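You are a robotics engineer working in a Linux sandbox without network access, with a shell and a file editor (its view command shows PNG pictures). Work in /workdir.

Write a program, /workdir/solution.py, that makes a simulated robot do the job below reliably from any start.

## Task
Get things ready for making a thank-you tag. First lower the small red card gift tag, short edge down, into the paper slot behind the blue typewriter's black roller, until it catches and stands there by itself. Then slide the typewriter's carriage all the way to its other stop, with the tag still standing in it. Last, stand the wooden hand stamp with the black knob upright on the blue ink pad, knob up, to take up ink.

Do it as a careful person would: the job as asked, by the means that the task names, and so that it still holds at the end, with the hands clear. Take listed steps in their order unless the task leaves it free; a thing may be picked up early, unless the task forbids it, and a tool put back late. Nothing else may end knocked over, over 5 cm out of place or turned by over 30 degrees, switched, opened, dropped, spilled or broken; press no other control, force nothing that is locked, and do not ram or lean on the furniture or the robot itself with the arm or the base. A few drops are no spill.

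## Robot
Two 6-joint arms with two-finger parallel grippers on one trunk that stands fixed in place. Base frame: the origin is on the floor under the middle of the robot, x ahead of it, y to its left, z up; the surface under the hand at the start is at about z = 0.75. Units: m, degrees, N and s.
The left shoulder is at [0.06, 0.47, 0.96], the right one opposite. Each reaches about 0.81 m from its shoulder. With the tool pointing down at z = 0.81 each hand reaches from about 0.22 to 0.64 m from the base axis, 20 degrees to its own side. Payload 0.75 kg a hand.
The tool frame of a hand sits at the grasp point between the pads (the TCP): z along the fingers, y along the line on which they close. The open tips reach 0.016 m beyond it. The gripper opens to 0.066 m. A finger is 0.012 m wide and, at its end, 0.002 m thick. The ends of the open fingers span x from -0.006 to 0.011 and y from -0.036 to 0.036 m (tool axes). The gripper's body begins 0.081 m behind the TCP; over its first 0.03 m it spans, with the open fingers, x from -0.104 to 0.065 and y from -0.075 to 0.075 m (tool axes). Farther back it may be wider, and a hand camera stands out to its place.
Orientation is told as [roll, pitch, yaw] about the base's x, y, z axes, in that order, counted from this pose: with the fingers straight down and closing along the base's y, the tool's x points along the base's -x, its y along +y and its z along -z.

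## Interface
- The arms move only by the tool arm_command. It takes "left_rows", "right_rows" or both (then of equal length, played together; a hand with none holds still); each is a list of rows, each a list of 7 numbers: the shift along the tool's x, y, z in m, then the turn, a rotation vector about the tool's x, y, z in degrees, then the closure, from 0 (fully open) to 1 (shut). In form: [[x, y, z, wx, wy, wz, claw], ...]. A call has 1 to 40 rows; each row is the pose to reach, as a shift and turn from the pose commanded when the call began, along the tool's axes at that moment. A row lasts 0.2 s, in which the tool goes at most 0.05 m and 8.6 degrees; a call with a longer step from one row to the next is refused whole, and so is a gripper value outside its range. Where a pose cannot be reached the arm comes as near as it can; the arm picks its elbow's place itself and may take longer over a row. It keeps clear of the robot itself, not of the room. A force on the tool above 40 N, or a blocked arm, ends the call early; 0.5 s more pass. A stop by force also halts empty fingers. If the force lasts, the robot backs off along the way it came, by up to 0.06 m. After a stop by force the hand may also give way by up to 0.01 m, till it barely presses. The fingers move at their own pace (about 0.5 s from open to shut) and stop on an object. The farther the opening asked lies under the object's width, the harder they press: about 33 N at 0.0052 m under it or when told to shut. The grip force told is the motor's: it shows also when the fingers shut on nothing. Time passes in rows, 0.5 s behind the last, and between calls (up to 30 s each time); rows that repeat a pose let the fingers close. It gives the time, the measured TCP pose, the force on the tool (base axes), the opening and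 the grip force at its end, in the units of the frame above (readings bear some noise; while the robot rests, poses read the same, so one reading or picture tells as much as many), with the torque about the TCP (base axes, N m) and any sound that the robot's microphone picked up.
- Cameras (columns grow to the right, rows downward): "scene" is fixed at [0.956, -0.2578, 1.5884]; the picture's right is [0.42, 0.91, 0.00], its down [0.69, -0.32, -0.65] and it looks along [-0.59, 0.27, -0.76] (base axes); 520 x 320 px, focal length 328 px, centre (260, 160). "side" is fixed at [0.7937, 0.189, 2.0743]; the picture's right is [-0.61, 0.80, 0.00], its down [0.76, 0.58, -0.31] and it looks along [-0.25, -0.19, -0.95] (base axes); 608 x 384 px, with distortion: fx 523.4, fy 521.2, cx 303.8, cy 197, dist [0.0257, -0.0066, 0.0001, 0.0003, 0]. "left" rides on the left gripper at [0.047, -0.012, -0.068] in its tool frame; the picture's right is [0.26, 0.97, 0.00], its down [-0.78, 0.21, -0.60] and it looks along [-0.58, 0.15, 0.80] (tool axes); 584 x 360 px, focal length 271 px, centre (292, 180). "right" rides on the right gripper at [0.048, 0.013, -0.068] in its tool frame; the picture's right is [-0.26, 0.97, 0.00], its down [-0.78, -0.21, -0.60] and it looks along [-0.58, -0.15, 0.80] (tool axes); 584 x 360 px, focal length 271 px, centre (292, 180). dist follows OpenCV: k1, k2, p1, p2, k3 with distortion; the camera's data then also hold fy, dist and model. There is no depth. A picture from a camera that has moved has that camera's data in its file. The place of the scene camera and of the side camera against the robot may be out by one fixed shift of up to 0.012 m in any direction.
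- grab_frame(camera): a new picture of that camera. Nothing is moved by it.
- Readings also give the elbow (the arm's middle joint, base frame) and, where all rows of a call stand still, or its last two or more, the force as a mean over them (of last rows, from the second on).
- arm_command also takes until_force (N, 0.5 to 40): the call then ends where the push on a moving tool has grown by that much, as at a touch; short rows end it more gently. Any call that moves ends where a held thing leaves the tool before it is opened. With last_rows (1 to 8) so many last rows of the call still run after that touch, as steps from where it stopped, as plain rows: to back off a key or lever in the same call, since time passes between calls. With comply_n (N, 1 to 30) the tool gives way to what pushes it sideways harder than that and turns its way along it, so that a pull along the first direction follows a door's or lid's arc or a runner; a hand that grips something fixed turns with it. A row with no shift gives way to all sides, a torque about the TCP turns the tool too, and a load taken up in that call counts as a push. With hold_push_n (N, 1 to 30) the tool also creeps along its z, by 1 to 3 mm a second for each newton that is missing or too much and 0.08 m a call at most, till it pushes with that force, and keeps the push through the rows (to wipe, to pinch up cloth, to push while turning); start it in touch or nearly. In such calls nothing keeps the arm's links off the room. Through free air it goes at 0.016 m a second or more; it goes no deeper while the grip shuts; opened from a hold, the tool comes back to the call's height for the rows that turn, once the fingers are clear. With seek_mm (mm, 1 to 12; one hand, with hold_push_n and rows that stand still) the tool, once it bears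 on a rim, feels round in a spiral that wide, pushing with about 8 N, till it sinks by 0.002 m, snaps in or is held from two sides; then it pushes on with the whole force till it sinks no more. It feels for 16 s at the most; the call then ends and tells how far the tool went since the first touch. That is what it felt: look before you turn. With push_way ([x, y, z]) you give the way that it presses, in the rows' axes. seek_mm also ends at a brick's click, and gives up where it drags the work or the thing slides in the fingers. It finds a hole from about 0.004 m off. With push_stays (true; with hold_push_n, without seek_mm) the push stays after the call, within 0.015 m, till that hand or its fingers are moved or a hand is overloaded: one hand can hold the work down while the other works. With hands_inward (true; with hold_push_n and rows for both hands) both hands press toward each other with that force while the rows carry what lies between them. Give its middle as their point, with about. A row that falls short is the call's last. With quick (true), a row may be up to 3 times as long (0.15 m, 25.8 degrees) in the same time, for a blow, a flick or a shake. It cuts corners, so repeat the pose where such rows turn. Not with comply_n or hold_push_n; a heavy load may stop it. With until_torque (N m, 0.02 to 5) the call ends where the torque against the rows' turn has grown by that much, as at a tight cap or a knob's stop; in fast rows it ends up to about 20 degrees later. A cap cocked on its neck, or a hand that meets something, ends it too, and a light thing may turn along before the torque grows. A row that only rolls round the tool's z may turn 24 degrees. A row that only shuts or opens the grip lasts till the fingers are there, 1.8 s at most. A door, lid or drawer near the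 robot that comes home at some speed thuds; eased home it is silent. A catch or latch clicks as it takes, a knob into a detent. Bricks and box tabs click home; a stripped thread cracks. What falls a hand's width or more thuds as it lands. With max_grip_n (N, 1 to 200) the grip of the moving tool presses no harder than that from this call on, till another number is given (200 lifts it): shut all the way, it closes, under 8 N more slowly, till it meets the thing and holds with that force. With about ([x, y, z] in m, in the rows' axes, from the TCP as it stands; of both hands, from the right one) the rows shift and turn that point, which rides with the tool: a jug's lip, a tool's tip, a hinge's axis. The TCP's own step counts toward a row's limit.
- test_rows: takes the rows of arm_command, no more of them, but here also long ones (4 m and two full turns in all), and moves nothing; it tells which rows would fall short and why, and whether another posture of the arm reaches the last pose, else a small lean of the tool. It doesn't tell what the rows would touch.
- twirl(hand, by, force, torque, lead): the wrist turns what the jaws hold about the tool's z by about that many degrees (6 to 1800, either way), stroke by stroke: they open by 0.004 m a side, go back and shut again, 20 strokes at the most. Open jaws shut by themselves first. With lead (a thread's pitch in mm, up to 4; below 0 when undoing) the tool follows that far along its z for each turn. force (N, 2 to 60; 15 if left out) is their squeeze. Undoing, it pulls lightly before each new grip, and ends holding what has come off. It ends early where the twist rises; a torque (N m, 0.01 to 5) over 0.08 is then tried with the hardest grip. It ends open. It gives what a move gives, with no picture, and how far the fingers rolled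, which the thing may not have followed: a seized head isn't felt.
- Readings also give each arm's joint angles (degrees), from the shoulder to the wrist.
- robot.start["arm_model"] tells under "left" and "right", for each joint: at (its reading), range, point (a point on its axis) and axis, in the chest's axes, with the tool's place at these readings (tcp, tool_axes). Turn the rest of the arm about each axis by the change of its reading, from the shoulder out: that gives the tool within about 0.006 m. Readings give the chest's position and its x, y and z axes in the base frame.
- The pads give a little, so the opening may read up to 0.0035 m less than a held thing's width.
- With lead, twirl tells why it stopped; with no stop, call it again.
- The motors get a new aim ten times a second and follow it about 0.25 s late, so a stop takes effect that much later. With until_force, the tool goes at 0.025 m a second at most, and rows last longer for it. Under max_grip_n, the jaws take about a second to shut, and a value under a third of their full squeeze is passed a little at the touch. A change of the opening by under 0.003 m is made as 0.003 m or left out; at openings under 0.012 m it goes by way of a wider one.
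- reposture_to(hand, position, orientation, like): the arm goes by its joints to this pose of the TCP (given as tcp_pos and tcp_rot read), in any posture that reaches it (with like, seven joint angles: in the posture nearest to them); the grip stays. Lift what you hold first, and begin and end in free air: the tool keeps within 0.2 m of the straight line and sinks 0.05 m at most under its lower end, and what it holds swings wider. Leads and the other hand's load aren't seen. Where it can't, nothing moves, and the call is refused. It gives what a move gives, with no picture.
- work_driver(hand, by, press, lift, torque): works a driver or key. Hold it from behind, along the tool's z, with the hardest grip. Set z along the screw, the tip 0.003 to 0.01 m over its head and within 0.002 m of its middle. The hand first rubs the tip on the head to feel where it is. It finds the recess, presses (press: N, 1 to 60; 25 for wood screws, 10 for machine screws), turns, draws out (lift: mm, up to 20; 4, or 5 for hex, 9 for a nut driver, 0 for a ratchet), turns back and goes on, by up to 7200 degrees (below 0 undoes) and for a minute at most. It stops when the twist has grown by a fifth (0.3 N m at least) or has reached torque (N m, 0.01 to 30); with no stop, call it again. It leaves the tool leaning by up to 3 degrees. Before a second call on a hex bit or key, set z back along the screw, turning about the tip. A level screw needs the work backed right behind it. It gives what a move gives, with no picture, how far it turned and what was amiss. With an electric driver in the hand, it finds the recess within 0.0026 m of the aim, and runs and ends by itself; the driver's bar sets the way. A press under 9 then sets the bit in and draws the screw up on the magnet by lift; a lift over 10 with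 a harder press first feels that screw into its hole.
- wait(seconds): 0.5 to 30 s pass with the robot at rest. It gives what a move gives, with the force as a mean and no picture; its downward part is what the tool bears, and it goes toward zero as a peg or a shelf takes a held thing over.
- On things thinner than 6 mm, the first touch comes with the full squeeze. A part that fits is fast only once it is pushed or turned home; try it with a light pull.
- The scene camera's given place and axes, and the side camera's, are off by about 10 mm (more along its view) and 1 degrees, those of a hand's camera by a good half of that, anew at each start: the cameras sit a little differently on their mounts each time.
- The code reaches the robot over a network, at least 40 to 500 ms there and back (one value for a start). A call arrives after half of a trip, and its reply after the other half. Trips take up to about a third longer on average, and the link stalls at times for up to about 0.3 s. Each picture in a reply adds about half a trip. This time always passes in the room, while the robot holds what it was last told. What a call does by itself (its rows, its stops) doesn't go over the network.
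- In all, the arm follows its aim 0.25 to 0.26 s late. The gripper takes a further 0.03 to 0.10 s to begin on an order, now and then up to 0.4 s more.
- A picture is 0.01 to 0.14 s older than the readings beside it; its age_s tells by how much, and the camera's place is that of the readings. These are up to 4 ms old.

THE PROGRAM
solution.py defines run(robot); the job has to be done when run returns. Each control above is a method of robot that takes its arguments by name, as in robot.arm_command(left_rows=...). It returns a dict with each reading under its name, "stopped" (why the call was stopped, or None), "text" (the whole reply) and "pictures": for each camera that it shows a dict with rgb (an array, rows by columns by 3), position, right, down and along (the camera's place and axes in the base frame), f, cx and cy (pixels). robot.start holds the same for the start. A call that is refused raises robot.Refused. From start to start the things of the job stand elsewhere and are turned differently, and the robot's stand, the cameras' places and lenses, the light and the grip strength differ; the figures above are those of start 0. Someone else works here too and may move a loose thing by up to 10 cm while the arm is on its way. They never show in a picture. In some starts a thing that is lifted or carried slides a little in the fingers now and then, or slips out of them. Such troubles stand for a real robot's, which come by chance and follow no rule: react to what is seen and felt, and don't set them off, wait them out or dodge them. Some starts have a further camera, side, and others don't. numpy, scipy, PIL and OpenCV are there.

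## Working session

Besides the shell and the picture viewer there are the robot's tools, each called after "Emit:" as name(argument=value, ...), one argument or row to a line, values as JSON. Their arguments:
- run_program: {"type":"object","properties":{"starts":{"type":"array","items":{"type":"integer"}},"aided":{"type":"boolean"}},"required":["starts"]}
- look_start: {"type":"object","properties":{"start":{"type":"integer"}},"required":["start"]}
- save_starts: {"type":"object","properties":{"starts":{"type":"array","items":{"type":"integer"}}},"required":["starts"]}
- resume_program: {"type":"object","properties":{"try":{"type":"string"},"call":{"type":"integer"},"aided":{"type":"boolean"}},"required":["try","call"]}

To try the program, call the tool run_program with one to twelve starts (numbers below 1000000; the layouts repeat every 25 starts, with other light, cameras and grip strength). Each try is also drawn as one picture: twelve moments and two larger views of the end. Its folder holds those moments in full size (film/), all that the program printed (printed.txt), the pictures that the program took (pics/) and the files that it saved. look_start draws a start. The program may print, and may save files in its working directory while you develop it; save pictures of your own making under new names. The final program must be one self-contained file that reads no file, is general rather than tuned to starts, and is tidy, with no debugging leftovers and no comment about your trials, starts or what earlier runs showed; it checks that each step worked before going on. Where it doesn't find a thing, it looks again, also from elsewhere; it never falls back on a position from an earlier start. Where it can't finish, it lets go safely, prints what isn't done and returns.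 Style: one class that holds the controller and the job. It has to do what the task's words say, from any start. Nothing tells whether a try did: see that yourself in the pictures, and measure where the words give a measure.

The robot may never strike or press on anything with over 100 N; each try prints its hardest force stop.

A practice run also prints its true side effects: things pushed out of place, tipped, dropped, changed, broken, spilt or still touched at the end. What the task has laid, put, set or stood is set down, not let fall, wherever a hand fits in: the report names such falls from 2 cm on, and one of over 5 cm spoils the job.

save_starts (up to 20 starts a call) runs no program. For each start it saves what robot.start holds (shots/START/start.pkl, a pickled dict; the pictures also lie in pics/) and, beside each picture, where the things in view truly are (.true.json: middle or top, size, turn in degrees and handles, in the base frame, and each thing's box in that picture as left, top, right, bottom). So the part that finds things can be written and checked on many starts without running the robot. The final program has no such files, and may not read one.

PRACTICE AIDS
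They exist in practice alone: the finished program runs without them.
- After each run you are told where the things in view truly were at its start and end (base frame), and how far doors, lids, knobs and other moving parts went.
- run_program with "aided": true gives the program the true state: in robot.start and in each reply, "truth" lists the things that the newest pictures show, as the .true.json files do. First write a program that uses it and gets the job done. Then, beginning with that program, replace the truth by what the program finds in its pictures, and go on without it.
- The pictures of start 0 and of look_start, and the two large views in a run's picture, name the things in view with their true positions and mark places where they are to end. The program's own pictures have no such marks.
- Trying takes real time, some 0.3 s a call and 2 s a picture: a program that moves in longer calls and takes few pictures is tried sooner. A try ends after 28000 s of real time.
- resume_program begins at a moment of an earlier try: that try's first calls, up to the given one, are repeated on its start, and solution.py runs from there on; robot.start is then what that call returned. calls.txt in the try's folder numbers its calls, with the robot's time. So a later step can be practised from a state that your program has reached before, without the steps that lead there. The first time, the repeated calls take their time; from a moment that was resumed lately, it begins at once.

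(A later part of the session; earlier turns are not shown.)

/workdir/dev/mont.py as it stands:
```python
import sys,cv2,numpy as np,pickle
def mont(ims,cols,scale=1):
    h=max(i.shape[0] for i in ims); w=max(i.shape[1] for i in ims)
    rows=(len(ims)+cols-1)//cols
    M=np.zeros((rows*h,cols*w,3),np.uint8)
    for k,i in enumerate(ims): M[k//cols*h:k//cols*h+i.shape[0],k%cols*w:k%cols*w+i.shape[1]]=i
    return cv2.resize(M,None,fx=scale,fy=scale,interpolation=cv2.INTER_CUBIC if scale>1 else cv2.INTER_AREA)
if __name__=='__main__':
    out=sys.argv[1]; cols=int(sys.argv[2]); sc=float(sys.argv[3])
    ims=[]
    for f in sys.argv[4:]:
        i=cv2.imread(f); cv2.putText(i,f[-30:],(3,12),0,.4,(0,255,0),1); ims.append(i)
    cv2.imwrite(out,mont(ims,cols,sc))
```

```bash
cd /workdir && cat runs/015_start0/log.txt | cut -c1-230; tail -30 runs/015_start3/log.txt | cut -c1-230
```

```text
l swing   380   480  1000 | e   2.9  -1.1 -10.9 1.7 | q    -1     6    98    -0    93    -1 | lag  0.20  2.10 -0.24  0.01 -0.15  0.21 | F    18    -1     0 t 2 
PIC 1 left
   fit  left       0.98 eye   3.2   0.6  -1.8  -0.7  -0.4  -0.6 | hand   0.0   0.0   0.0   0.0   0.0   0.0
r swing   380  -480  1000 | e   1.3   1.1 -10.8 1.8 | q    -1     6    98    -0    93    -1 | lag  0.23  1.86  0.06 -0.05 -0.12  0.33 | F    18     1     2 t 4 
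PIC 2 right
   fit  right      0.96 eye   0.4  -5.7  -0.0   0.1  -0.5   0.5 | hand   0.0   0.0  -0.0  -0.0  -0.0   0.0
PIC 3 scene
   find typewriter 0.85 498.8 -12.4 750.3 rot   0.1   0.1  -0.4 | hand -15.0  19.1 -12.0  -0.1   0.5   0.0
   fit  carriage   0.89 travel -0.4 | hand -21.5  22.4  -6.0  -0.9   0.5   0.1
   find tag        1.00 548.5 -297.3 819.1 rot  -0.0   0.0  -0.2 | hand -22.1  20.9  -7.5  -0.8   0.6   0.0
   find pad        1.00 636.9 251.9 750.2 rot   0.1   0.0  17.7 | hand -22.7  24.0  -6.8  -0.9   0.5   0.2
PIC 4 side
r swing   362   -83  1000 | e   0.7  -2.7  -6.5 0.9 | q    49    33    54     7   100    50 | lag -0.20  0.35  0.71 -0.17 -0.10 -0.27 | F   -16   -20    -8 t 12 
PIC 5 right
   fit  typewriter 0.77 516.6 -10.5 749.8 rot   0.1   0.3  -0.6 | hand -20.1  -5.3  -0.2   1.1   1.4   1.1
   fit  carriage   0.00 travel -0.5 | hand -20.1  -5.3  -0.2   1.1   1.4   1.1
r swing   462  -321  1000 | e   0.6   2.3 -17.7 2.5 | q    20    14    86     1    72    -1 | lag  0.22  2.38 -0.20  0.06  0.24  0.61 | F    18     7     3 t 20 
PIC 6 right
   fit  typewriter 0.00 516.6 -10.5 749.8 rot   0.1   0.3  -0.6 | hand -20.1  -5.3  -0.2   1.1   1.4   1.1
   refi tag        0.98 562.8 -332.3 819.3 rot   0.0   0.1  -0.7 | hand -20.6  -2.4  -1.2   0.7   1.2   0.9
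r swing   465  -407   963 | e  -0.0   1.6 -13.1 2.1 | q   -14    13   133   112    64   -58 | lag  0.14  1.93 -0.26 -0.53 -0.04  0.37 | F    13    -2    -7 t 26 
r grip 0.032 0.032 0.1 F    11    -3    -8 
r glide   465  -407   863 | e   2.3  -1.6   2.0 0.3 | q   -14    31   132   120    72   -77 | lag  0.08 -0.12  0.67 -0.31 -0.49  0.47 | F    -9     3     8 t 29 
r glide   465  -407   863 | e   0.9  -0.5   0.1 0.3 | q   -14    32   132   120    72   -77 | lag -0.18  0.13 -0.33  0.00 -0.23  0.05 | F     4    -1     5 t 30 
PIC 7 right
   refi tag        0.94 560.9 -333.3 818.9 rot   0.1   0.2   0.3 | hand -17.0   0.9   3.9  -1.0   1.1   0.3
r glide   492  -381   830 | e   0.2  -0.4  -0.0 0.3 | q    -9    39   126   123    70   -78 | lag -0.20 -0.08  0.85 -0.27  0.00  0.35 | F   -10     1     9 t 31 
PIC 8 right
   refi tag        1.00 560.6 -333.7 818.9 rot   0.1   0.2   0.3 | hand -16.8   1.1   3.4  -1.0   1.0   0.3
r glide   520  -354   823 | e  -0.3   0.1  -0.9 0.2 | q    -4    42   120   128    67   -76 | lag -0.14  0.02  0.91 -0.16  0.03 -0.14 | F   -10     1     8 t 32 
PIC 9 right
   refi tag        0.99 560.6 -334.0 818.9 rot   0.1   0.2   0.1 | hand -16.9   1.2   3.6  -1.0   1.0   0.3
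r grip 0 0.0009 32.5 F    -7     0     9 
r glide   522  -353   874 | e  -1.4   0.1  -3.2 0.6 | q    -4    33   122   126    63   -70 | lag  0.01  2.28 -0.12  0.02 -0.18 -0.07 | F    11    -1   -12 t 36 
PIC 10 right
   refi tag        1.00  err   0.3  -0.1   0.2   0.3   0.0   1.0 | foot  98.2 -319.4 108.1 tilt  56.8   1.6  -2.5 | hand -16.9   1.2   3.6  -1.0   1.0   0.3
r glide   521  -353  1041 | e   0.5   0.4   0.8 0.1 | q    -3     7   119   107    50   -38 | lag  0.06  2.23  0.74  0.09 -0.08  0.07 | F     0     0   -10 t 38 
l swing   461   190   970 | e  -3.5   4.3  -7.0 1.6 | q    26    17    90    26    61   -66 | lag -0.23  0.27  0.66 -0.34  0.65  0.26 | F   -14     8    -1 t 40 
PIC 11 left
   fit  typewriter 0.00 516.7 -10.4 749.8 rot   0.1   0.3  -0.9 | hand   0.0   0.0   0.0   0.0   0.0   0.0
r swing   517  -114  1044 | e  -0.6  -3.4  -8.6 1.0 | q    24    36    52    40    77   111 | lag -0.20  0.05  1.23 -0.29 -0.11 -0.47 | F   -19   -10    -4 t 46 
r glide   517   -72  1014 | e  -1.1  -0.6  -4.3 0.7 | q    29    42    47    39    73   113 | lag -0.11  0.26  0.91 -0.20  0.26 -0.00 | F   -24   -14    -5 t 48 
PIC 12 left
   fit  typewriter 0.00 516.7 -10.4 749.8 rot   0.1   0.3  -0.9 | hand   0.0   0.0   0.0   0.0   0.0   0.0
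   refi tag        0.99  err   0.3  -0.1   0.2   0.3   0.0   0.6 | foot  -0.2 -42.8 168.7 tilt  -0.7  -1.2   0.3 | hand  -3.1  -0.6  -0.8  -1.9   3.1   4.0
PIC 13 right
   fit  typewriter 0.97 516.1 -13.1 750.5 rot   0.2   0.2  -1.7 | hand -21.6  33.6  -0.7  -0.8   0.9   1.8
   fit  carriage   0.90 travel -0.3 | hand -18.5  37.1  -1.2  -0.0   0.4   1.7
   refi tag        1.00  err   2.2   0.2  -1.5   0.5  -0.1   1.1 | foot  -4.8  -4.7 165.2 tilt  -2.0  -1.4  -0.5 | hand -18.7  37.0  -1.2  -0.0   0.4   1.7
r glide   515   -65   987 | e  -0.6  -0.5  -7.9 1.0 | q    26    37    60    42    67   104 | lag  0.17  2.88 -0.13 -0.57  0.32  0.30 | F    26    13     1 t 56 
PIC 14 left
   fit  typewriter 0.00 515.9 -13.4 750.5 rot   0.2   0.2  -1.7 | hand   5.4   5.5  -3.3   0.0   5.0   4.8
   refi tag        0.98  err   2.2   0.2  -1.7   0.5  -0.1   0.8 | foot  -2.1 -33.3 140.1 tilt  -0.8  -1.0  -0.3 | hand   5.5   5.8  -3.3  -0.1   5.0   4.9
PIC 15 right
   fit  typewriter 0.97 516.6 -14.4 750.4 rot   0.2   0.2  -1.6 | hand -19.7  37.4  -1.2   0.2   0.1   1.8
   fit  carriage   0.99 travel -0.2 | hand -19.5  37.0  -1.8   0.3   0.1   1.9
   refi tag        0.95  err   2.4   0.3  -2.8   0.3  -0.1   0.3 | foot  -3.6 -33.3 140.2 tilt  -1.0  -1.8  -0.3 | hand -19.4  37.1  -1.8   0.3   0.1   1.9
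r glide   516   -59   967 | e   0.1  -1.1  -1.6 0.4 | q    26    38    62    44    64   102 | lag -0.18  0.27 -0.23 -0.75  0.44  0.46 | F     4     1     6 t 62 
PIC 16 left
   fit  typewriter 0.92 521.2 -23.2 750.7 rot   0.3   0.2  -2.3 | hand  -5.6  28.7  -3.1  -0.3   3.1   3.2
   fit  carriage   0.82 travel 0.1 | hand  -5.4  28.7  -3.9  -0.3   2.9   3.4
   refi tag        0.99  err   1.6   0.3  -2.1   0.2  -0.2   0.0 | foot  -0.3 -25.7 125.6 tilt  -0.1  -0.5  -0.3 | hand  -5.3  28.8  -3.9  -0.3   2.9   3.4
PIC 17 right
   fit  typewriter 0.96 521.2 -23.5 750.7 rot   0.3   0.2  -2.6 | hand -16.4  28.7  -2.3  -0.3   0.1   2.5
   fit  carriage   1.00 travel 0.2 | hand -16.4  28.9  -2.7  -0.3   0.1   2.5
   refi tag        0.95  err   2.1   0.3  -2.7   0.2  -0.2   0.3 | foot  -0.8 -24.7 125.8 tilt  -0.2  -0.4  -0.4 | hand -16.4  28.9  -2.7  -0.2   0.1   2.5
r glide   520   -63   956 | e   0.0   0.4  -1.8 0.3 | q    27    39    62    45    62   101 | lag -0.12  0.44 -0.25 -0.63  0.31  0.61 | F     2    -1     6 t 68 
PIC 18 left
   fit  typewriter 0.92 521.1 -23.5 750.6 rot   0.3   0.2  -2.7 | hand  -5.0  28.8  -3.8  -0.3   3.0   3.5
   fit  carriage   0.81 travel 0.2 | hand  -5.1  28.8  -3.9  -0.3   2.9   3.5
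   refi tag        0.94  err   2.0   0.3  -2.9   0.1  -0.2  -0.1 | foot  -0.3 -19.3 116.1 tilt  -0.2  -0.5  -0.0 | hand  -5.0  28.8  -3.9  -0.3   2.9   3.5
PIC 19 right
   fit  typewriter 0.97 521.1 -23.6 750.6 rot   0.3   0.2  -2.7 | hand -16.4  28.9  -2.4  -0.3   0.1   2.5
   fit  carriage   0.98 travel 0.1 | hand -16.4  29.0  -2.5  -0.3   0.1   2.5
   refi tag        0.95  err   2.1   0.4  -3.1   0.2  -0.2   0.0 | foot  -0.2 -19.0 116.4 tilt  -0.2  -0.4   0.1 | hand -16.4  29.0  -2.6  -0.3   0.1   2.5
r glide   520   -57   941 | e  -0.4   0.3  -1.2 0.1 | q    27    40    63    46    60   100 | lag -0.13  0.25  0.02 -0.47  0.19  0.22 | F     4     1     6 t 73 
PIC 20 left
   fit  typewriter 0.92 521.2 -23.5 750.6 rot   0.3   0.2  -2.7 | hand  -5.2  28.9  -3.7  -0.4   2.9   3.5
   fit  carriage   0.83 travel 0.2 | hand  -5.3  28.9  -3.8  -0.4   2.9   3.5
   refi tag        0.94  err   2.2   0.4  -3.1   0.1  -0.2   0.7 | foot  -0.3 -12.0 102.0 tilt   0.0   0.7  -0.1 | hand  -5.3  28.8  -3.8  -0.4   2.9   3.5
PIC 21 right
   fit  typewriter 0.99 521.2 -23.6 750.6 rot   0.3   0.2  -2.7 | hand -16.4  29.2  -2.3  -0.3   0.1   2.5
   fit  carriage   1.00 travel 0.1 | hand -16.5  29.2  -2.2  -0.4   0.1   2.5
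   refi tag        0.95  err   2.4   0.4  -3.2   0.2  -0.2   0.2 | foot  -0.5 -12.2 102.5 tilt   0.0   0.2   0.0 | hand -16.5  29.2  -2.2  -0.4   0.1   2.5
r glide   520   -48   920 | e   0.4   0.1   1.6 0.4 | q    28    42    63    46    58    98 | lag -0.18  0.01  1.07 -0.39  0.08  0.20 | F   -19   -10     2 t 78 
PIC 22 left
   fit  typewriter 0.94 521.2 -23.6 750.6 rot   0.3   0.2  -2.7 | hand  -5.3  28.9  -3.7  -0.4   3.0   3.5
   fit  carriage   0.85 travel 0.2 | hand  -5.4  28.9  -3.8  -0.4   2.9   3.6
   refi tag        0.90  err   1.9   0.4  -2.5   0.1  -0.2  -1.2 | foot   1.2  -5.1  82.6 tilt   0.2  -1.3   0.0 | hand  -5.5  28.9  -3.8  -0.4   2.9   3.5
PIC 23 right
   fit  typewriter 0.99 521.1 -23.6 750.6 rot   0.3   0.3  -2.7 | hand -15.7  29.0  -1.7  -0.4   0.2   2.5
   fit  carriage   1.00 travel 0.1 | hand -15.9  29.0  -0.8  -0.5   0.2   2.3
   refi tag        0.97  err   1.2   0.4  -2.8   0.2  -0.3  -1.5 | foot   2.0  -6.0  84.1 tilt   0.6  -1.3   0.2 | hand -15.9  29.0  -0.8  -0.5   0.2   2.4
r grip 0.03 0.0304 0.0 F     6     2     1 
r glide   520   -91   965 | e  -1.5  -0.2  -4.5 0.5 | q    24    35    68    46    63    97 | lag  0.22  2.79  0.22 -0.16 -0.36  0.01 | F    21     9    -3 t 85 
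PIC 24 left
   fit  typewriter 0.91 521.1 -23.6 750.6 rot   0.3   0.2  -2.7 | hand  -5.5  29.0  -3.7  -0.4   2.9   3.4
   fit  carriage   0.85 travel 0.1 | hand  -5.6  29.0  -3.8  -0.4   2.9   3.5
   refi tag        0.93  err   1.5   1.4  -2.4  -0.5   1.8   1.0 | foot   2.0  -3.7  81.7 tilt  -1.1  -0.3  -0.3 | hand  -5.6  29.1  -3.8  -0.4   2.9   3.5
PIC 25 right
   fit  typewriter 0.98 521.0 -23.6 750.6 rot   0.3   0.3  -2.4 | hand -17.3  28.5  -0.8  -0.1   0.1   2.3
   fit  carriage   0.97 travel 0.1 | hand -17.3  28.4  -0.8  -0.1   0.1   2.4
   refi tag        1.00  err   1.7   2.1  -2.1  -0.6   2.0   0.9 | foot   1.9  -3.2  82.0 tilt  -1.4  -0.4  -0.4 | hand -17.3  28.4  -0.8  -0.1   0.1   2.4
l glide   453   269   998 | e   0.7  -0.1  -0.8 0.3 | q    20    12    90    26    67   -69 | lag  0.26  2.41  0.62 -0.24 -0.02  0.47 | F     1    -1    -9 t 89 
l swing   524   285  1000 | e  -4.1   3.3  -7.5 1.1 | q    25    17    82    -1    60     7 | lag -0.30 -0.13  1.36  0.45 -0.14 -0.55 | F   -16     8    -2 t 91 
PIC 26 left
   fit  typewriter 0.00 521.0 -23.6 750.6 rot   0.3   0.3  -2.4 | hand  -6.4  28.9  -3.8  -0.4   2.9   3.2
   refi pad        0.92 660.0 241.1 747.5 rot   0.2   0.1  16.0 | hand  -5.0  29.5   1.5  -1.4  -0.7   3.1
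l swing   320   264  1000 | e   3.6  -1.2 -13.0 1.4 | q    40     8    95     2    88     6 | lag -0.16  2.05 -0.03 -0.13 -0.63  0.16 | F    15   -11     1 t 93 
PIC 27 left
   fit  typewriter 1.00 521.8 -23.9 752.0 rot   0.2   0.3  -1.6 | hand  -5.1  32.1   2.5  -4.2  -0.9   1.0
   fit  carriage   0.84 travel 0.1 | hand  -5.8  32.6   2.3  -4.2  -1.1   1.0
   find stamp      0.89 265.2 203.8 750.2 rot   0.3   0.1 154.2 | hand  -6.0  32.1   3.0  -4.4  -1.0   0.9
r glide   495  -209   955 | e   0.0   0.9   2.8 0.3 | q    15    24    84    37    66    91 | lag  0.28  2.45 -0.01 -0.06 -0.36  0.35 | F    18     6    -3 t 124 
r grip 0.045 0.0453 0.2 F    14     5    -2 
r glide   496  -193   895 | e   0.9   1.0   1.5 0.3 | q    17    29    87    40    58    86 | lag -0.11  0.21 -0.19 -0.51  0.33  0.26 | F     3    -0     5 t 127 
PIC 28 right
   fit  typewriter 0.95 522.5 -23.5 752.1 rot   0.2   0.2  -1.3 | hand -18.4  30.4  -2.3   0.7   1.0   1.5
   fit  carriage   0.91 travel 0.1 | hand -17.9  29.4  -0.4   0.3   1.2   1.4
r glide   497  -178   855 | e   1.1   0.9   0.8 0.4 | q    18    34    86    41    54    85 | lag -0.16  0.29  0.69 -0.19  0.32  0.02 | F   -16    -6     3 t 130 
r grip 0 0.0258 19.1 F   -10    -7     6 
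r haul   498  -147   855 | e  -0.8   1.7   0.3 0.5 | q    22    36    83    40    53    90 | lag -2.67  0.13  1.03 -1.28 -0.07  0.58 | F   -12   -20     5 t 134 
r haul   498  -117   856 | e  -1.5   3.1   0.2 0.2 | q    25    38    79    39    53    94 | lag -2.62  0.24  0.99 -0.91  0.12  0.31 | F   -13   -22     3 t 136 
r haul   499   -88   856 | e  -2.2   1.4   0.2 0.3 | q    28    40    75    38    52    98 | lag -2.72 -0.10  1.66 -0.81 -0.85  0.01 | F   -12   -21     4 t 138 
r haul   499   -86   856 | e  -2.1   0.2   0.3 0.5 | q    28    41    74    37    53    98 | lag -2.79  0.01  1.26 -1.38 -0.22  0.43 | F   -20   -28     4 t 139 
r haul   499   -84   856 | e  -2.0  -1.8   0.3 0.8 | q    28    41    74    37    54    99 | lag -2.98  0.04  1.13 -1.59  0.30  0.44 | F   -13   -28     7 t 140 
   TEXT ['stopped in row 4 (right hand): the force on the tool passed its limit at 40 N (the readings are from after the stop); the commanded pose is now the measured one']
r haul   499   -82   856 | e  -2.0  -4.1   0.4 1.2 | q    28    41    73    36    54    99 | lag  0.00  0.00  0.00  0.00  0.00  0.00 | F     5     1     2 t 141 stopped in row 4 (right hand): the force on the tool passed its limit
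r relax   497   -86   856 | e  -0.2  -0.1   0.2 0.1 | q    28    41    73    36    54    99 | lag  0.03  1.41  0.28 -0.21  0.13  0.06 | F     5     3    -8 t 142 
r grip 0.04 0.0398 0.0 F     6     3    -6 
r glide   498  -107   907 | e   2.3   0.0  10.6 1.2 | q    26    34    73    34    60   101 | lag  0.10  1.66  0.48  0.05 -0.27 -0.10 | F     2     3    -8 t 145 
r glide   498  -107   907 | e   1.9   1.6  11.5 1.4 | q    26    34    73    34    59   101 | lag -0.09 -0.71 -0.44  0.04  0.27 -0.14 | F     2    -0     4 t 146 
r glide   498  -107   907 | e   1.4   1.1   6.3 1.0 | q    26    35    73    34    59   101 | lag -0.03 -0.96 -0.28  0.11 -0.16 -0.24 | F    -1     0     4 t 146 
r glide   498  -129  1006 | e  -0.5  -0.7   4.7 0.7 | q    24    28    66    32    72   107 | lag  0.17  1.28  0.95 -0.12 -0.63 -0.10 | F    -1     1    -8 t 148 
r swing   362   -51  1012 | e  -0.7  -1.8  -6.4 1.0 | q    49    33    52     4    98    50 | lag -0.11  0.15  1.01  0.09 -0.31  0.29 | F   -17   -21    -8 t 150 
PIC 29 right
   fit  typewriter 0.97 521.5 -22.7 752.1 rot   0.2   0.1  -1.4 | hand -15.9  28.3   1.3   0.8   1.2   1.8
   fit  carriage   0.92 travel 90.4 | hand -16.0  28.5   1.3   0.9   1.1   1.8
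   refi carriage   0.92 travel 90.5 | hand -16.1  28.4   1.3   0.9   1.1   1.8
   refi tag        0.00  err   1.7   2.1  -2.0  -0.6   2.0   0.9 | foot   1.9  -3.2  82.1 tilt  -1.4  -0.5  -0.4 | hand -16.1  28.4   1.3   0.9   1.1   1.8
Traceback (most recent call last):
  File "/workdir/dev/dbg.py", line 61, in run
    try: j.run()
         ~~~~~^^
  File "/workdir/src/sol.py", line 1095, in run
    self.slide_carriage()
    ~~~~~~~~~~~~~~~~~~~^^
  File "/workdir/src/sol.py", line 940, in slide_carriage
    self.check_tag(self.refit(view, "tag", (3, 8, 2, 2, 8, 8)))
    ~~~~~~~~~~~~~~^^^^^^^^^^^^^^^^^^^^^^^^^^^^^^^^^^^^^^^^^^^^^
  File "/workdir/src/sol.py", line 897, in check_tag
    raise Trouble("the tag does not stand in the slot")
sol.Trouble: the tag does not stand in the slot
r haul   460  -134   857 | e   0.6  -7.4  -4.7 1.9 | q    32    34    88    36    47   100 | lag  0.00  0.00  0.00  0.00  0.00  0.00 | F    12     9    -1 t 155 stopped in row 11 (right hand): the force on the tool passed its limi
   TEXT ['stopped in row 11 (right hand): the force on the tool passed its limit at 40 N (the readings are from after the stop); the commanded pose is now the measured one']
r haul   460  -134   857 | e   0.7  -7.3  -4.7 2.2 | q    32    34    88    35    47   101 | lag  0.00  0.00  0.00  0.00  0.00  0.00 | F     3     3    -0 t 158 stopped in row 11 (right hand): the force on the tool passed its limi
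   TEXT ['stopped in row 10 (right hand): the force on the tool passed its limit at 40 N (the readings are from after the stop); the commanded pose is now the measured one']
r haul   460  -134   857 | e   0.7  -5.6  -4.9 2.4 | q    32    34    88    35    47   101 | lag  0.00  0.00  0.00  0.00  0.00  0.00 | F     3     2     0 t 161 stopped in row 10 (right hand): the force on the tool passed its limi
   TEXT ['stopped in row 11 (right hand): the force on the tool passed its limit at 40 N (the readings are from after the stop); the commanded pose is now the measured one']
r haul   460  -134   857 | e   0.8  -5.1  -4.9 2.6 | q    32    34    88    35    47   101 | lag  0.00  0.00  0.00  0.00  0.00  0.00 | F     4     3    -0 t 164 stopped in row 11 (right hand): the force on the tool passed its limi
r relax   461  -139   852 | e  -0.1   0.0  -0.1 0.1 | q    32    34    88    35    47   101 | lag  0.16  1.29  0.32 -0.50 -0.07  0.26 | F    -3    -0   -10 t 165 
r grip 0.04 0.0392 0.0 F     5     2    -0 
r glide   466  -160   903 | e   0.9  -2.1   6.9 0.7 | q    29    27    88    32    53   104 | lag -0.02  1.43 -0.34 -0.11  0.02  0.17 | F     8     6    -6 t 169 
r glide   463  -179  1007 | e   1.8   1.7   6.3 1.2 | q    27    19    80    30    67   111 | lag  0.26  1.26  0.66 -0.23 -0.67  0.09 | F     0     2    -8 t 171 
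r swing   325  -103  1013 | e  -0.1  -1.8  -5.9 1.0 | q    55    23    70     1    89    58 | lag -0.20  0.22  0.81  0.20 -0.38  0.45 | F   -10   -16    -6 t 172 
PIC 34 right
   fit  typewriter 0.96 486.3 -75.4 752.1 rot  -0.4   0.2   0.2 | hand  -3.6 -16.7   3.8  -2.4   2.4  -4.0
   fit  carriage   0.92 travel 84.2 | hand  -4.3 -16.8   3.8  -2.5   2.2  -4.1
   refi carriage   0.92 travel 84.2 | hand  -4.3 -16.8   3.8  -2.5   2.2  -4.1
   refi tag        0.00  err   0.9  -0.9  -0.6   0.5   0.0  -0.1 | foot  -0.9  -7.0  81.5 tilt   0.1  -0.5   0.6 | hand  -4.3 -16.8   3.8  -2.5   2.2  -4.1
Traceback (most recent call last):
  File "/workdir/dev/dbg.py", line 61, in run
    try: j.run()
         ~~~~~^^
  File "/workdir/src/sol.py", line 1095, in run
    self.slide_carriage()
    ~~~~~~~~~~~~~~~~~~~^^
  File "/workdir/src/sol.py", line 940, in slide_carriage
    self.check_tag(self.refit(view, "tag", (3, 8, 2, 2, 8, 8)))
    ~~~~~~~~~~~~~~^^^^^^^^^^^^^^^^^^^^^^^^^^^^^^^^^^^^^^^^^^^^^
  File "/workdir/src/sol.py", line 897, in check_tag
    raise Trouble("the tag does not stand in the slot")
sol.Trouble: the tag does not stand in the slot
```

```bash
cd /workdir && grep -n -i "force\b.*\(stop\|above\)\|TEXT" runs/015_start3/log.txt | cut -c1-260; ls runs/015_start0
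```

```text
153:   TEXT ['stopped in row 7 (right hand): the force on the tool passed its limit at 40 N (the readings are from after the stop); the commanded pose is now the measured one']
154:r haul   461  -144   857 | e   0.4  -4.2  -4.8 1.6 | q    31    34    89    37    48    99 | lag  0.00  0.00  0.00  0.00  0.00  0.00 | F     4     6    -2 t 153 stopped in row 7 (right hand): the force on the tool passed its limit at 40 N (the readings are
155:   TEXT ['stopped in row 11 (right hand): the force on the tool passed its limit at 40 N (the readings are from after the stop); the commanded pose is now the measured one']
156:r haul   460  -134   857 | e   0.6  -7.4  -4.7 1.9 | q    32    34    88    36    47   100 | lag  0.00  0.00  0.00  0.00  0.00  0.00 | F    12     9    -1 t 155 stopped in row 11 (right hand): the force on the tool passed its limit at 40 N (the readings ar
157:   TEXT ['stopped in row 11 (right hand): the force on the tool passed its limit at 40 N (the readings are from after the stop); the commanded pose is now the measured one']
158:r haul   460  -134   857 | e   0.7  -7.3  -4.7 2.2 | q    32    34    88    35    47   101 | lag  0.00  0.00  0.00  0.00  0.00  0.00 | F     3     3    -0 t 158 stopped in row 11 (right hand): the force on the tool passed its limit at 40 N (the readings ar
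159:   TEXT ['stopped in row 10 (right hand): the force on the tool passed its limit at 40 N (the readings are from after the stop); the commanded pose is now the measured one']
160:r haul   460  -134   857 | e   0.7  -5.6  -4.9 2.4 | q    32    34    88    35    47   101 | lag  0.00  0.00  0.00  0.00  0.00  0.00 | F     3     2     0 t 161 stopped in row 10 (right hand): the force on the tool passed its limit at 40 N (the readings ar
161:   TEXT ['stopped in row 11 (right hand): the force on the tool passed its limit at 40 N (the readings are from after the stop); the commanded pose is now the measured one']
162:r haul   460  -134   857 | e   0.8  -5.1  -4.9 2.6 | q    32    34    88    35    47   101 | lag  0.00  0.00  0.00  0.00  0.00  0.00 | F     4     3    -0 t 164 stopped in row 11 (right hand): the force on the tool passed its limit at 40 N (the readings ar
calls.txt
film
film.png
log.txt
pics
printed.txt
solution.py
v01.jpg
v02.jpg
v03.jpg
v04.jpg
v05.jpg
v06.jpg
v07.jpg
v08.jpg
v09.jpg
v10.jpg
v11.jpg
v12.jpg
v13.jpg
v14.jpg
v15.jpg
v16.jpg
v17.jpg
v18.jpg
v19.jpg
v20.jpg
v21.jpg
v22.jpg
v23.jpg
v24.jpg
v25.jpg
v26.jpg
v27.jpg
v28.jpg
v29.jpg
views.pkl
```

```bash
cd /workdir && python3 dev/mont.py /tmp/m.jpg 2 0.6 runs/015_start0/v29.jpg runs/015_start3/v34.jpg runs/015_start0/v05.jpg runs/015_start0/v12.jpg; sed -n 135,155p runs/015_start3/log.txt | cut -c1-200; grep -h haul runs/015_start24/log.txt runs/015_start6/log.txt | cut -c1-200
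```

```text
PIC 31 left
   refi stamp      0.86 378.5 161.6 748.3 rot   0.2   0.2  53.1 | hand  -4.9 -25.5  -9.8  -1.8  -3.7  -0.5
l grip 0 0.0226 27.1 F    -2     2     5 
l glide   377   160   810 | e  -0.9   1.2  -3.7 0.4 | q    32    35    90    22    70    44 | lag -0.06  2.55  0.91 -0.02 -0.34 -0.19 | F    -1     0    -9 t 129 
l glide   403   170   885 | e  -1.0  -0.2  -0.6 0.2 | q    30    31    81    20    83    47 | lag  0.15  2.21  1.28  0.11 -0.63 -0.14 | F    -1    -1    -8 t 131 
l glide   403   170  1000 | e   1.9   0.3  -3.2 0.4 | q    29    26    66    20   101    54 | lag  0.03  2.57  1.22 -0.42 -0.94 -0.05 | F     1     2    -8 t 132 
PIC 32 left
   refi stamp      0.93 406.2 171.7 947.2 rot   0.8   0.1  53.6 err  -0.1   0.1  -5.7   0.0   0.0   0.9 | hand  -4.9 -25.5  -9.7  -1.8  -3.7  -0.5
r glide   464  -258   958 | e   0.0  -1.8  -0.3 0.6 | q    18    17    95    33    63    96 | lag  0.18  2.13 -0.08 -0.62  0.29  0.34 | F    15     5    -1 t 135 
r grip 0.045 0.0455 0.0 F    -5     0    -0 
r glide   463  -243   898 | e   1.2   2.8   2.8 0.6 | q    20    23    98    37    55    91 | lag  0.03  0.60 -0.88 -0.86  0.66  0.66 | F     3     0     5 t 138 
r glide   463  -243   898 | e  -0.3   1.3  -0.6 0.1 | q    20    23    98    37    55    91 | lag  0.37  0.69 -0.64 -0.67  0.44  0.48 | F     4     1     6 t 139 
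PIC 33 right
   fit  typewriter 0.00 484.4 -74.6 752.1 rot  -0.4   0.2   0.2 | hand   2.5 -18.5  10.9  -0.5   3.5  -2.7
r glide   463  -229   858 | e  -1.4   0.1   1.1 0.1 | q    21    27    99    40    49    88 | lag -0.05  0.24 -0.20 -0.51  0.32  0.45 | F     3     0     5 t 144 
r grip 0 0.0255 15.8 F     0    -1     7 
r haul   461  -198   857 | e   0.4  -5.9  -4.1 1.3 | q    25    30    97    38    48    92 | lag -2.96  0.56  1.37 -2.21  0.25 -0.40 | F   -18   -28     3 t 148 
r haul   461  -172   857 | e   0.5  -4.1  -4.5 1.4 | q    28    31    93    38    47    95 | lag -4.29  0.63  1.56 -2.44  0.01 -0.59 | F    -7   -31     1 t 150 
   TEXT ['stopped in row 7 (right hand): the force on the tool passed its limit at 40 N (the readings are from after the stop); the commanded pose is now the measured one']
r haul   461  -144   857 | e   0.4  -4.2  -4.8 1.6 | q    31    34    89    37    48    99 | lag  0.00  0.00  0.00  0.00  0.00  0.00 | F     4     6    -2 t 153 stopped in row 7 (right hand): the forc
   TEXT ['stopped in row 11 (right hand): the force on the tool passed its limit at 40 N (the readings are from after the stop); the commanded pose is now the measured one']
r haul   460  -229   855 | e  -0.5   3.8  -0.3 0.9 | q    19    26   101    43    50    83 | lag -2.16 -0.03  1.02 -1.01 -0.43  0.28 | F    -8   -15     2 t 121 
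r haul   460  -199   855 | e  -0.3   4.9  -0.5 0.9 | q    22    28    98    43    49    87 | lag -2.06  0.15  0.81 -1.13 -0.33  0.49 | F    -8   -16     2 t 123 
r haul   460  -172   855 | e  -0.3   2.7  -0.8 1.0 | q    25    30    95    42    48    90 | lag -2.32  0.13  0.89 -1.33 -0.04  0.31 | F   -12   -21     3 t 124 
r haul   460  -170   855 | e  -0.2   1.2  -1.0 1.0 | q    26    30    95    42    48    91 | lag -2.50  0.06  1.05 -1.27 -0.00  0.07 | F   -17   -25     5 t 125 
r haul   460  -168   855 | e  -0.1  -0.7  -1.1 1.1 | q    26    30    95    42    48    91 | lag -2.73  0.04  1.08 -1.41  0.28 -0.10 | F   -19   -27     7 t 126 
r haul   460  -166   855 | e  -0.1  -2.7  -1.2 1.2 | q    26    30    95    41    48    91 | lag -4.45 -0.08  1.39 -2.02  0.27 -0.01 | F    -4   -34    10 t 128 
r haul   468  -155   854 | e  -0.3   3.4  -0.0 0.3 | q    25    29    96    42    47    89 | lag -2.32  0.40  0.49 -1.25  0.30  0.77 | F   -10   -20     3 t 98 
r haul   468  -125   854 | e  -0.7   2.8  -0.0 0.5 | q    29    31    92    40    46    93 | lag -2.28  0.26  0.69 -1.54  0.19  0.98 | F   -11   -21     3 t 99 
r haul   469   -95   854 | e  -1.0   1.4  -0.0 0.4 | q    32    33    88    39    46    97 | lag -2.48  0.19  0.87 -1.33 -0.11  0.62 | F   -12   -22     3 t 101 
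r haul   469   -93   854 | e  -0.7   0.2  -0.1 0.6 | q    32    33    88    38    47    98 | lag -2.59  0.20  0.80 -1.61  0.14  0.76 | F   -16   -27     4 t 102 
r haul   469   -91   854 | e  -0.6  -1.7  -0.1 0.7 | q    32    33    88    38    47    98 | lag -2.78  0.11  0.93 -1.68  0.33  0.62 | F   -15   -28     7 t 103 
r haul   469   -89   854 | e  -0.6  -4.1  -0.0 0.8 | q    32    33    88    38    47    98 | lag  0.00  0.00  0.00  0.00  0.00  0.00 | F     1     1     3 t 104 stopped in row 4 (right hand): the forc
```

View /tmp/m.jpg

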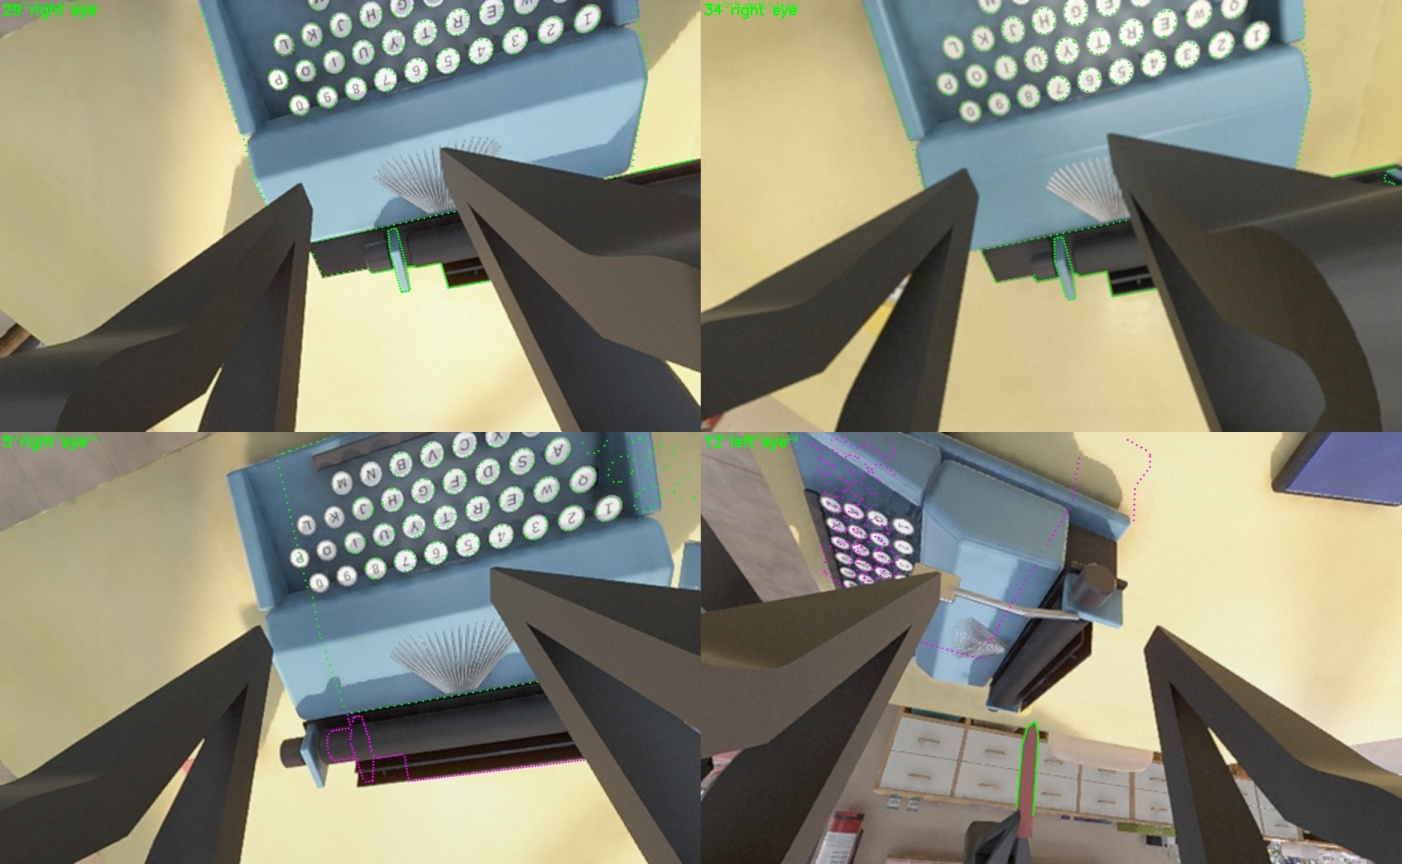

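```bash
cd /workdir && ls runs/015_start3/film; grep -v glide runs/015_start3/log.txt | sed -n 1,125p | grep -A3 "PIC" | grep -v "^--" | cut -c1-170 | awk 'NR<22 || NR>70'; python3 dev/mont.py /tmp/m.jpg 2 0.6 runs/015_start3/v33.jpg runs/015_start0/v28.jpg runs/015_start3/v25.jpg runs/015_start3/v27.jpg
```

```text
00_0s.png
01_11s.png
02_28s.png
03_41s.png
04_55s.png
05_65s.png
06_88s.png
07_109s.png
08_128s.png
09_144s.png
10_161s.png
11_173s.png
PIC 1 left
   fit  left       0.99 eye  -7.2  -5.7   0.2  -0.6  -0.7  -0.2 | hand   0.0   0.0   0.0   0.0   0.0   0.0
r swing   380  -480  1000 | e   0.8   1.6 -10.1 2.0 | q    -1     6    98    -0    93    -1 | lag  0.32  1.87 -0.04 -0.06  0.18  0.32 | F    15    -0     2 t 5 
PIC 2 right
   fit  right      0.96 eye  -5.1   2.3   0.3  -0.5  -0.1  -0.4 | hand   0.0   0.0   0.0   0.0   0.0   0.0
PIC 3 scene
   find typewriter 0.84 472.6 -106.6 749.7 rot  -0.0  -0.0  -0.9 | hand  11.3 -21.4  11.3  -0.5  -1.2   0.3
   fit  carriage   0.91 travel 2.5 | hand   8.2 -24.7  16.1  -0.8  -0.9  -0.4
   find tag        1.00 523.5 -384.8 819.4 rot  -0.0   0.0   0.8 | hand   8.6 -26.5  13.7  -0.7  -0.8  -0.6
PIC 4 side
r swing   334  -176  1000 | e  -0.9  -4.5  -4.8 1.1 | q    43    14    85     7    90    43 | lag -0.29  0.15  0.81 -0.18  0.18 -0.11 | F   -10   -10    -3 t 13 
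PIC 5 right
   fit  typewriter 0.96 481.0 -86.5 748.9 rot  -0.2   0.1  -1.1 | hand -10.3 -23.6   3.0  -2.8   1.6  -2.4
   fit  carriage   0.95 travel -0.1 | hand -11.2 -24.0   2.2  -3.1   1.0  -2.7
r swing   445  -378  1000 | e  -0.6   2.2 -15.1 2.3 | q    18    11    91    -3    78     9 | lag  0.22  2.02  0.08  0.21  0.17  0.44 | F    15     6     2 t 16 
PIC 6 right
   fit  typewriter 0.00 481.7 -85.0 749.2 rot  -0.3   0.1  -0.7 | hand -11.2 -24.0   2.2  -3.1   1.0  -2.7
   refi tag        1.00 523.1 -364.9 818.3 rot  -0.1   0.1  -0.5 | hand  -8.7 -28.2   2.5  -1.5  -0.5  -2.5
r swing   413  -423   963 | e   0.6   0.5  -9.8 1.6 | q    -7    -1   153   -45   -56   113 | lag  0.12  1.65 -0.18 -0.03  0.24 -0.04 | F    10     1    -7 t 22 
PIC 7 right
   refi tag        0.94 523.4 -359.2 818.2 rot  -0.0  -0.0  -0.6 | hand  -4.8 -41.5   4.8  -2.6  -3.9  -3.4
   fit  typewriter 0.90 484.6 -73.7 750.1 rot  -0.2   0.0   0.1 | hand   1.3 -18.5   6.9  -0.9   3.5  -2.8
   fit  carriage   1.00 travel 0.3 | hand   1.4 -18.4   6.9  -0.9   3.5  -2.8
   refi tag        0.99  err   1.4   0.4  -0.7   0.1  -0.7  -0.7 | foot   0.8 -12.8 106.6 tilt   0.7  -0.2  -0.1 | hand   1.4 -18.4   6.9  -0.9   3.5  -2.8
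PIC 22 left
   fit  typewriter 0.86 484.6 -73.8 750.1 rot  -0.2   0.0   0.1 | hand  -4.2 -26.4  -6.7  -4.3   1.4   0.5
   fit  carriage   0.91 travel 0.3 | hand  -4.3 -26.3  -6.7  -4.3   1.4   0.5
   refi tag        0.97  err   1.5   0.4  -0.7   0.2  -0.6  -0.2 | foot  -1.7  -5.8  81.9 tilt   0.2   0.1   0.1 | hand  -4.3 -26.3  -6.7  -4.3   1.4   0.5
PIC 23 right
   fit  typewriter 0.92 484.7 -73.8 750.1 rot  -0.2   0.0   0.1 | hand   1.1 -18.3   7.7  -0.9   3.6  -2.7
   fit  carriage   1.00 travel 0.3 | hand   1.5 -18.3   7.6  -0.8   3.6  -2.7
   refi tag        0.99  err   1.4   0.3  -0.3   0.1  -0.7  -0.8 | foot  -1.8  -6.0  82.1 tilt   0.1  -0.4   0.0 | hand   1.5 -18.4   7.6  -0.8   3.6  -2.6
PIC 24 left
   fit  typewriter 0.83 484.7 -73.8 750.1 rot  -0.2   0.0   0.1 | hand  -4.3 -26.4  -6.8  -4.3   1.4   0.5
   fit  carriage   0.90 travel 0.3 | hand  -4.3 -26.3  -6.8  -4.3   1.4   0.5
   refi tag        1.00  err   0.1   0.4  -0.5   0.3  -0.0   0.3 | foot  -1.7  -5.3  81.6 tilt   0.2  -0.1   0.3 | hand  -4.3 -26.3  -6.8  -4.3   1.4   0.5
PIC 25 right
   fit  typewriter 0.91 484.6 -73.7 750.1 rot  -0.2   0.0   0.1 | hand   1.3 -18.6   8.6  -0.8   3.7  -2.7
   fit  carriage   0.97 travel 0.3 | hand   2.1 -18.6   8.8  -0.7   3.8  -2.6
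   refi tag        0.95  err   0.9  -0.9  -0.6   0.5  -0.0  -0.2 | foot  -0.9  -7.0  81.5 tilt   0.1  -0.6   0.6 | hand   2.1 -18.6   8.8  -0.7   3.8  -2.6
PIC 26 left
   fit  typewriter 1.00 484.2 -74.4 749.9 rot  -0.4   0.2  -0.0 | hand  -3.9 -24.8  -3.9  -4.5  -1.2  -0.7
   fit  carriage   0.99 travel 0.4 | hand  -3.0 -24.0  -2.6  -4.5  -1.2  -0.4
   refi pad        0.98 561.4 244.8 748.3 rot   0.1  -0.1 141.8 | hand  -2.7 -24.5  -0.7  -4.7  -1.3  -0.3
PIC 27 left
   fit  typewriter 1.00 484.7 -74.5 751.2 rot  -0.4   0.1   0.2 | hand  -2.2 -24.5  -1.7  -5.3  -0.9  -1.5
   fit  carriage   0.97 travel 0.4 | hand  -3.1 -23.2  -2.5  -5.1  -1.1  -1.6
   find stamp      0.91 376.2 161.2 749.2 rot  -0.0   0.1  54.7 | hand  -3.4 -23.5  -1.7  -5.2  -1.1  -1.6
PIC 28 left
   fit  typewriter 0.98 484.5 -74.3 751.7 rot  -0.3   0.1   0.3 | hand  -2.9 -25.3  -2.9  -4.7  -1.7  -1.2
   fit  carriage   0.99 travel 0.4 | hand  -3.1 -25.6  -2.9  -4.8  -1.8  -1.1
   refi stamp      0.89 376.0 161.4 748.2 rot   0.0   0.1  54.1 | hand  -3.2 -25.7  -2.3  -4.8  -1.7  -1.1
PIC 29 left
   refi stamp      0.83 377.3 161.5 748.2 rot   0.2   0.2  52.6 | hand  -4.6 -25.4  -6.2  -1.3  -3.9  -0.2
   find stamp      0.00 376.0 161.4 748.2 rot   0.0   0.1  54.1 | hand  -3.2 -25.7  -2.3  -4.8  -1.7  -1.1
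PIC 30 left
   refi stamp      0.86 377.9 161.5 748.3 rot   0.2   0.2  52.4 | hand  -4.8 -25.5  -7.2  -1.4  -3.9  -0.3
PIC 31 left
   refi stamp      0.86 378.5 161.6 748.3 rot   0.2   0.2  53.1 | hand  -4.9 -25.5  -9.8  -1.8  -3.7  -0.5
l grip 0 0.0226 27.1 F    -2     2     5 
PIC 32 left
   refi stamp      0.93 406.2 171.7 947.2 rot   0.8   0.1  53.6 err  -0.1   0.1  -5.7   0.0   0.0   0.9 | hand  -4.9 -25.5  -9.7  -1.8  -3.7  -0.5
r grip 0.045 0.0455 0.0 F    -5     0    -0 
PIC 33 right
   fit  typewriter 0.00 484.4 -74.6 752.1 rot  -0.4   0.2   0.2 | hand   2.5 -18.5  10.9  -0.5   3.5  -2.7
r grip 0 0.0255 15.8 F     0    -1     7 
r haul   461  -198   857 | e   0.4  -5.9  -4.1 1.3 | q    25    30    97    38    48    92 | lag -2.96  0.56  1.37 -2.21  0.25 -0.40 | F   -18   -28     3 t 148 
```

View /tmp/m.jpg

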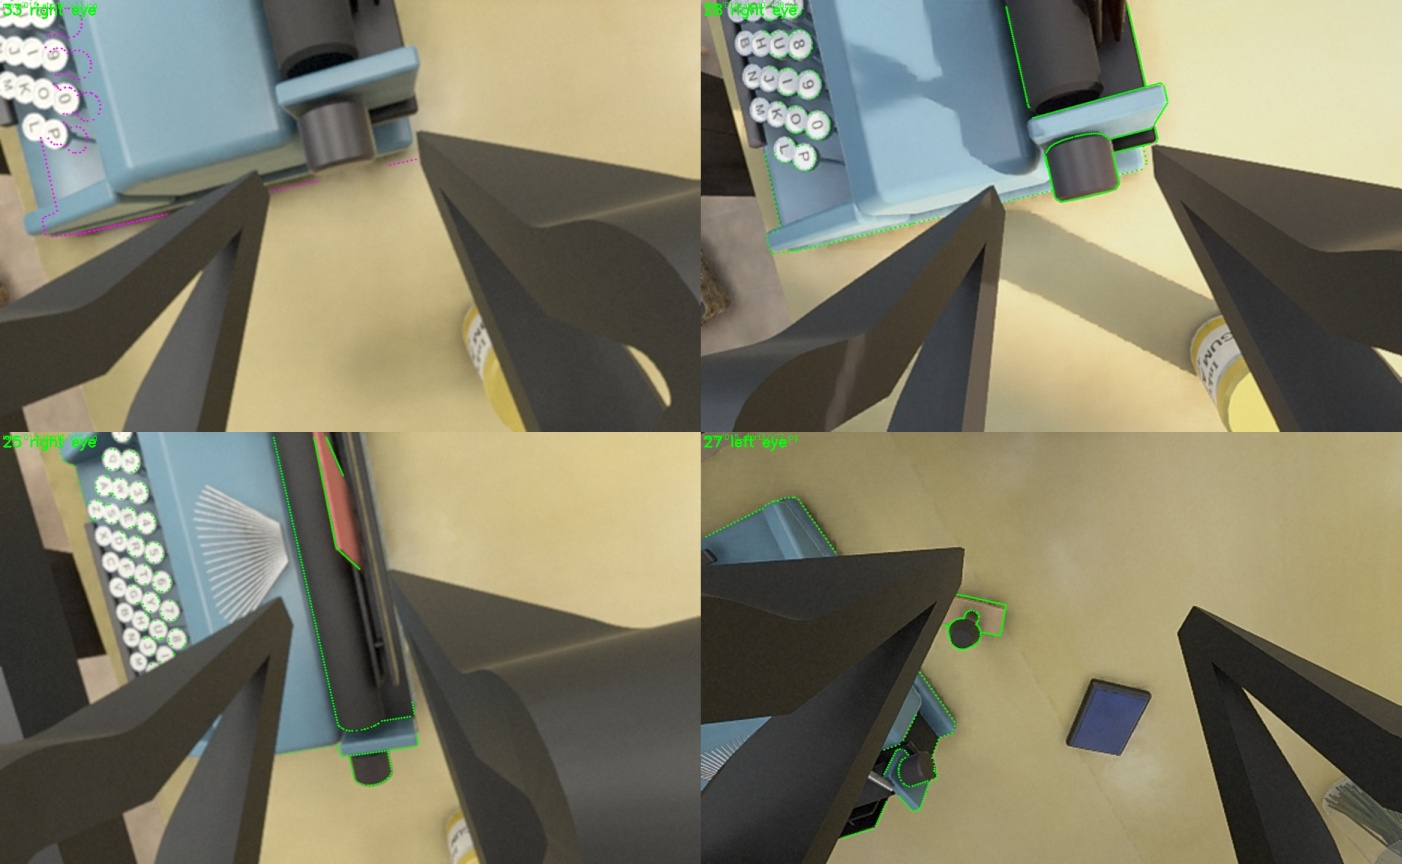

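```bash
cd /workdir && cat dev/rv.py; ls runs | tr '\n' ' '; ls dev | tr '\n' ' '; ls runs/015_start3/pics | head -3; cat runs/015_start3/printed.txt | head -3
```

```text
import sys,pickle; sys.path.insert(0,'/workdir/src'); sys.path.insert(0,'/workdir/dev')
import sol; from sol import *
f=lambda v,n=1:' '.join(f'{a:5.{n}f}' for a in v)
class R: pass
def load(run):
    d=pickle.load(open(f'/workdir/runs/{run}/views.pkl','rb')); r=R(); r.start=d['start']; j=TagJob(r); j.vs=d['views']; j.models={n:b.model for n,b in j.bodies.items()}; return j
def view(j,n,after=False):
    v=j.vs[n-1]; j.believe(v['beliefs'])
    for k,m in j.models.items():
        if m is not None: j.bodies[k].model=m
    for h,w in v['widths'].items(): j.arms[h].width=w; j.arms[h].read=j.bodies[h].anchor; j.bodies[h].model=gripper_model(max(w,0))
    rgb=v['rgb']
    return SimpleNamespace(rgb=rgb.astype(np.float32),maps=colour_maps(rgb),f=v['f'],centre=v['centre'],size=np.array(rgb.shape[1::-1]),stated=v['stated'],eye=v['cam']+' eye')
def show(j,v,names,path,z=2):
    im=(255*(v.rgb[...,::-1]/255)**.75).astype(np.uint8); im=cv2.resize(im,None,fx=z,fy=z,interpolation=cv2.INTER_CUBIC)
    for n in names:
        for p in j.outline_of(v,n).pixels: cv2.circle(im,tuple(int(round(a*8)) for a in (p+.5)*z-.5),8,(0,255,0),-1,cv2.LINE_AA,3)
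    cv2.imwrite(path,im)
def show2(j,v,names,z=2):
    im=(255*(v.rgb[...,::-1]/255)**.75).astype(np.uint8); im=cv2.resize(im,None,fx=z,fy=z,interpolation=cv2.INTER_CUBIC)
    for n in names:
        line=j.outline_of(v,n,900); o,c=find_edges(v,line,3)
        for p,a,b in zip(line.pixels,o,c): cv2.circle(im,tuple(int(round(a*8)) for a in (p+.5)*z-.5),11,(255,0,255) if b<.3 else (0,0,255) if abs(a)>1.5 else (0,255,0),-1,cv2.LINE_AA,3)
    return im
003_start8 004_start8 005_start8 006_start0 006_start24 006_start8 007_start0 007_start4 007_start8 008_start8 009_start8 010_start8 011_start8 012_start1 013_start1 014_start0 014_start16 014_start24 014_start5 015_start0 015_start24 015_start3 015_start6 __pycache__ base.py dbg.py fing.pkl fitfing.py fric.py kin.py ld.py mdl.py mont.py plot.py rv.py slot.py smfit.py t1.py t2.py t3.py t4.py t_bias.py t_find.py t_fing.py t_plan.py t_wood.py t_wood2.py tab.py tab2.py tw.pkl twfit.py twm.py vis.py zoom.py 000_left.json
000_left.png
000_right.json
plan 105.8 (np.float64(50.0), array([  12.,    6.,  108.,   51.,   75., -105.]))
plan 34.0 (np.float64(20.0), array([29., 21., 75., 20., 92., 53.]))
plan 34.6 (np.float64(20.0), array([29., 21., 74., 20., 93., 53.]))
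```

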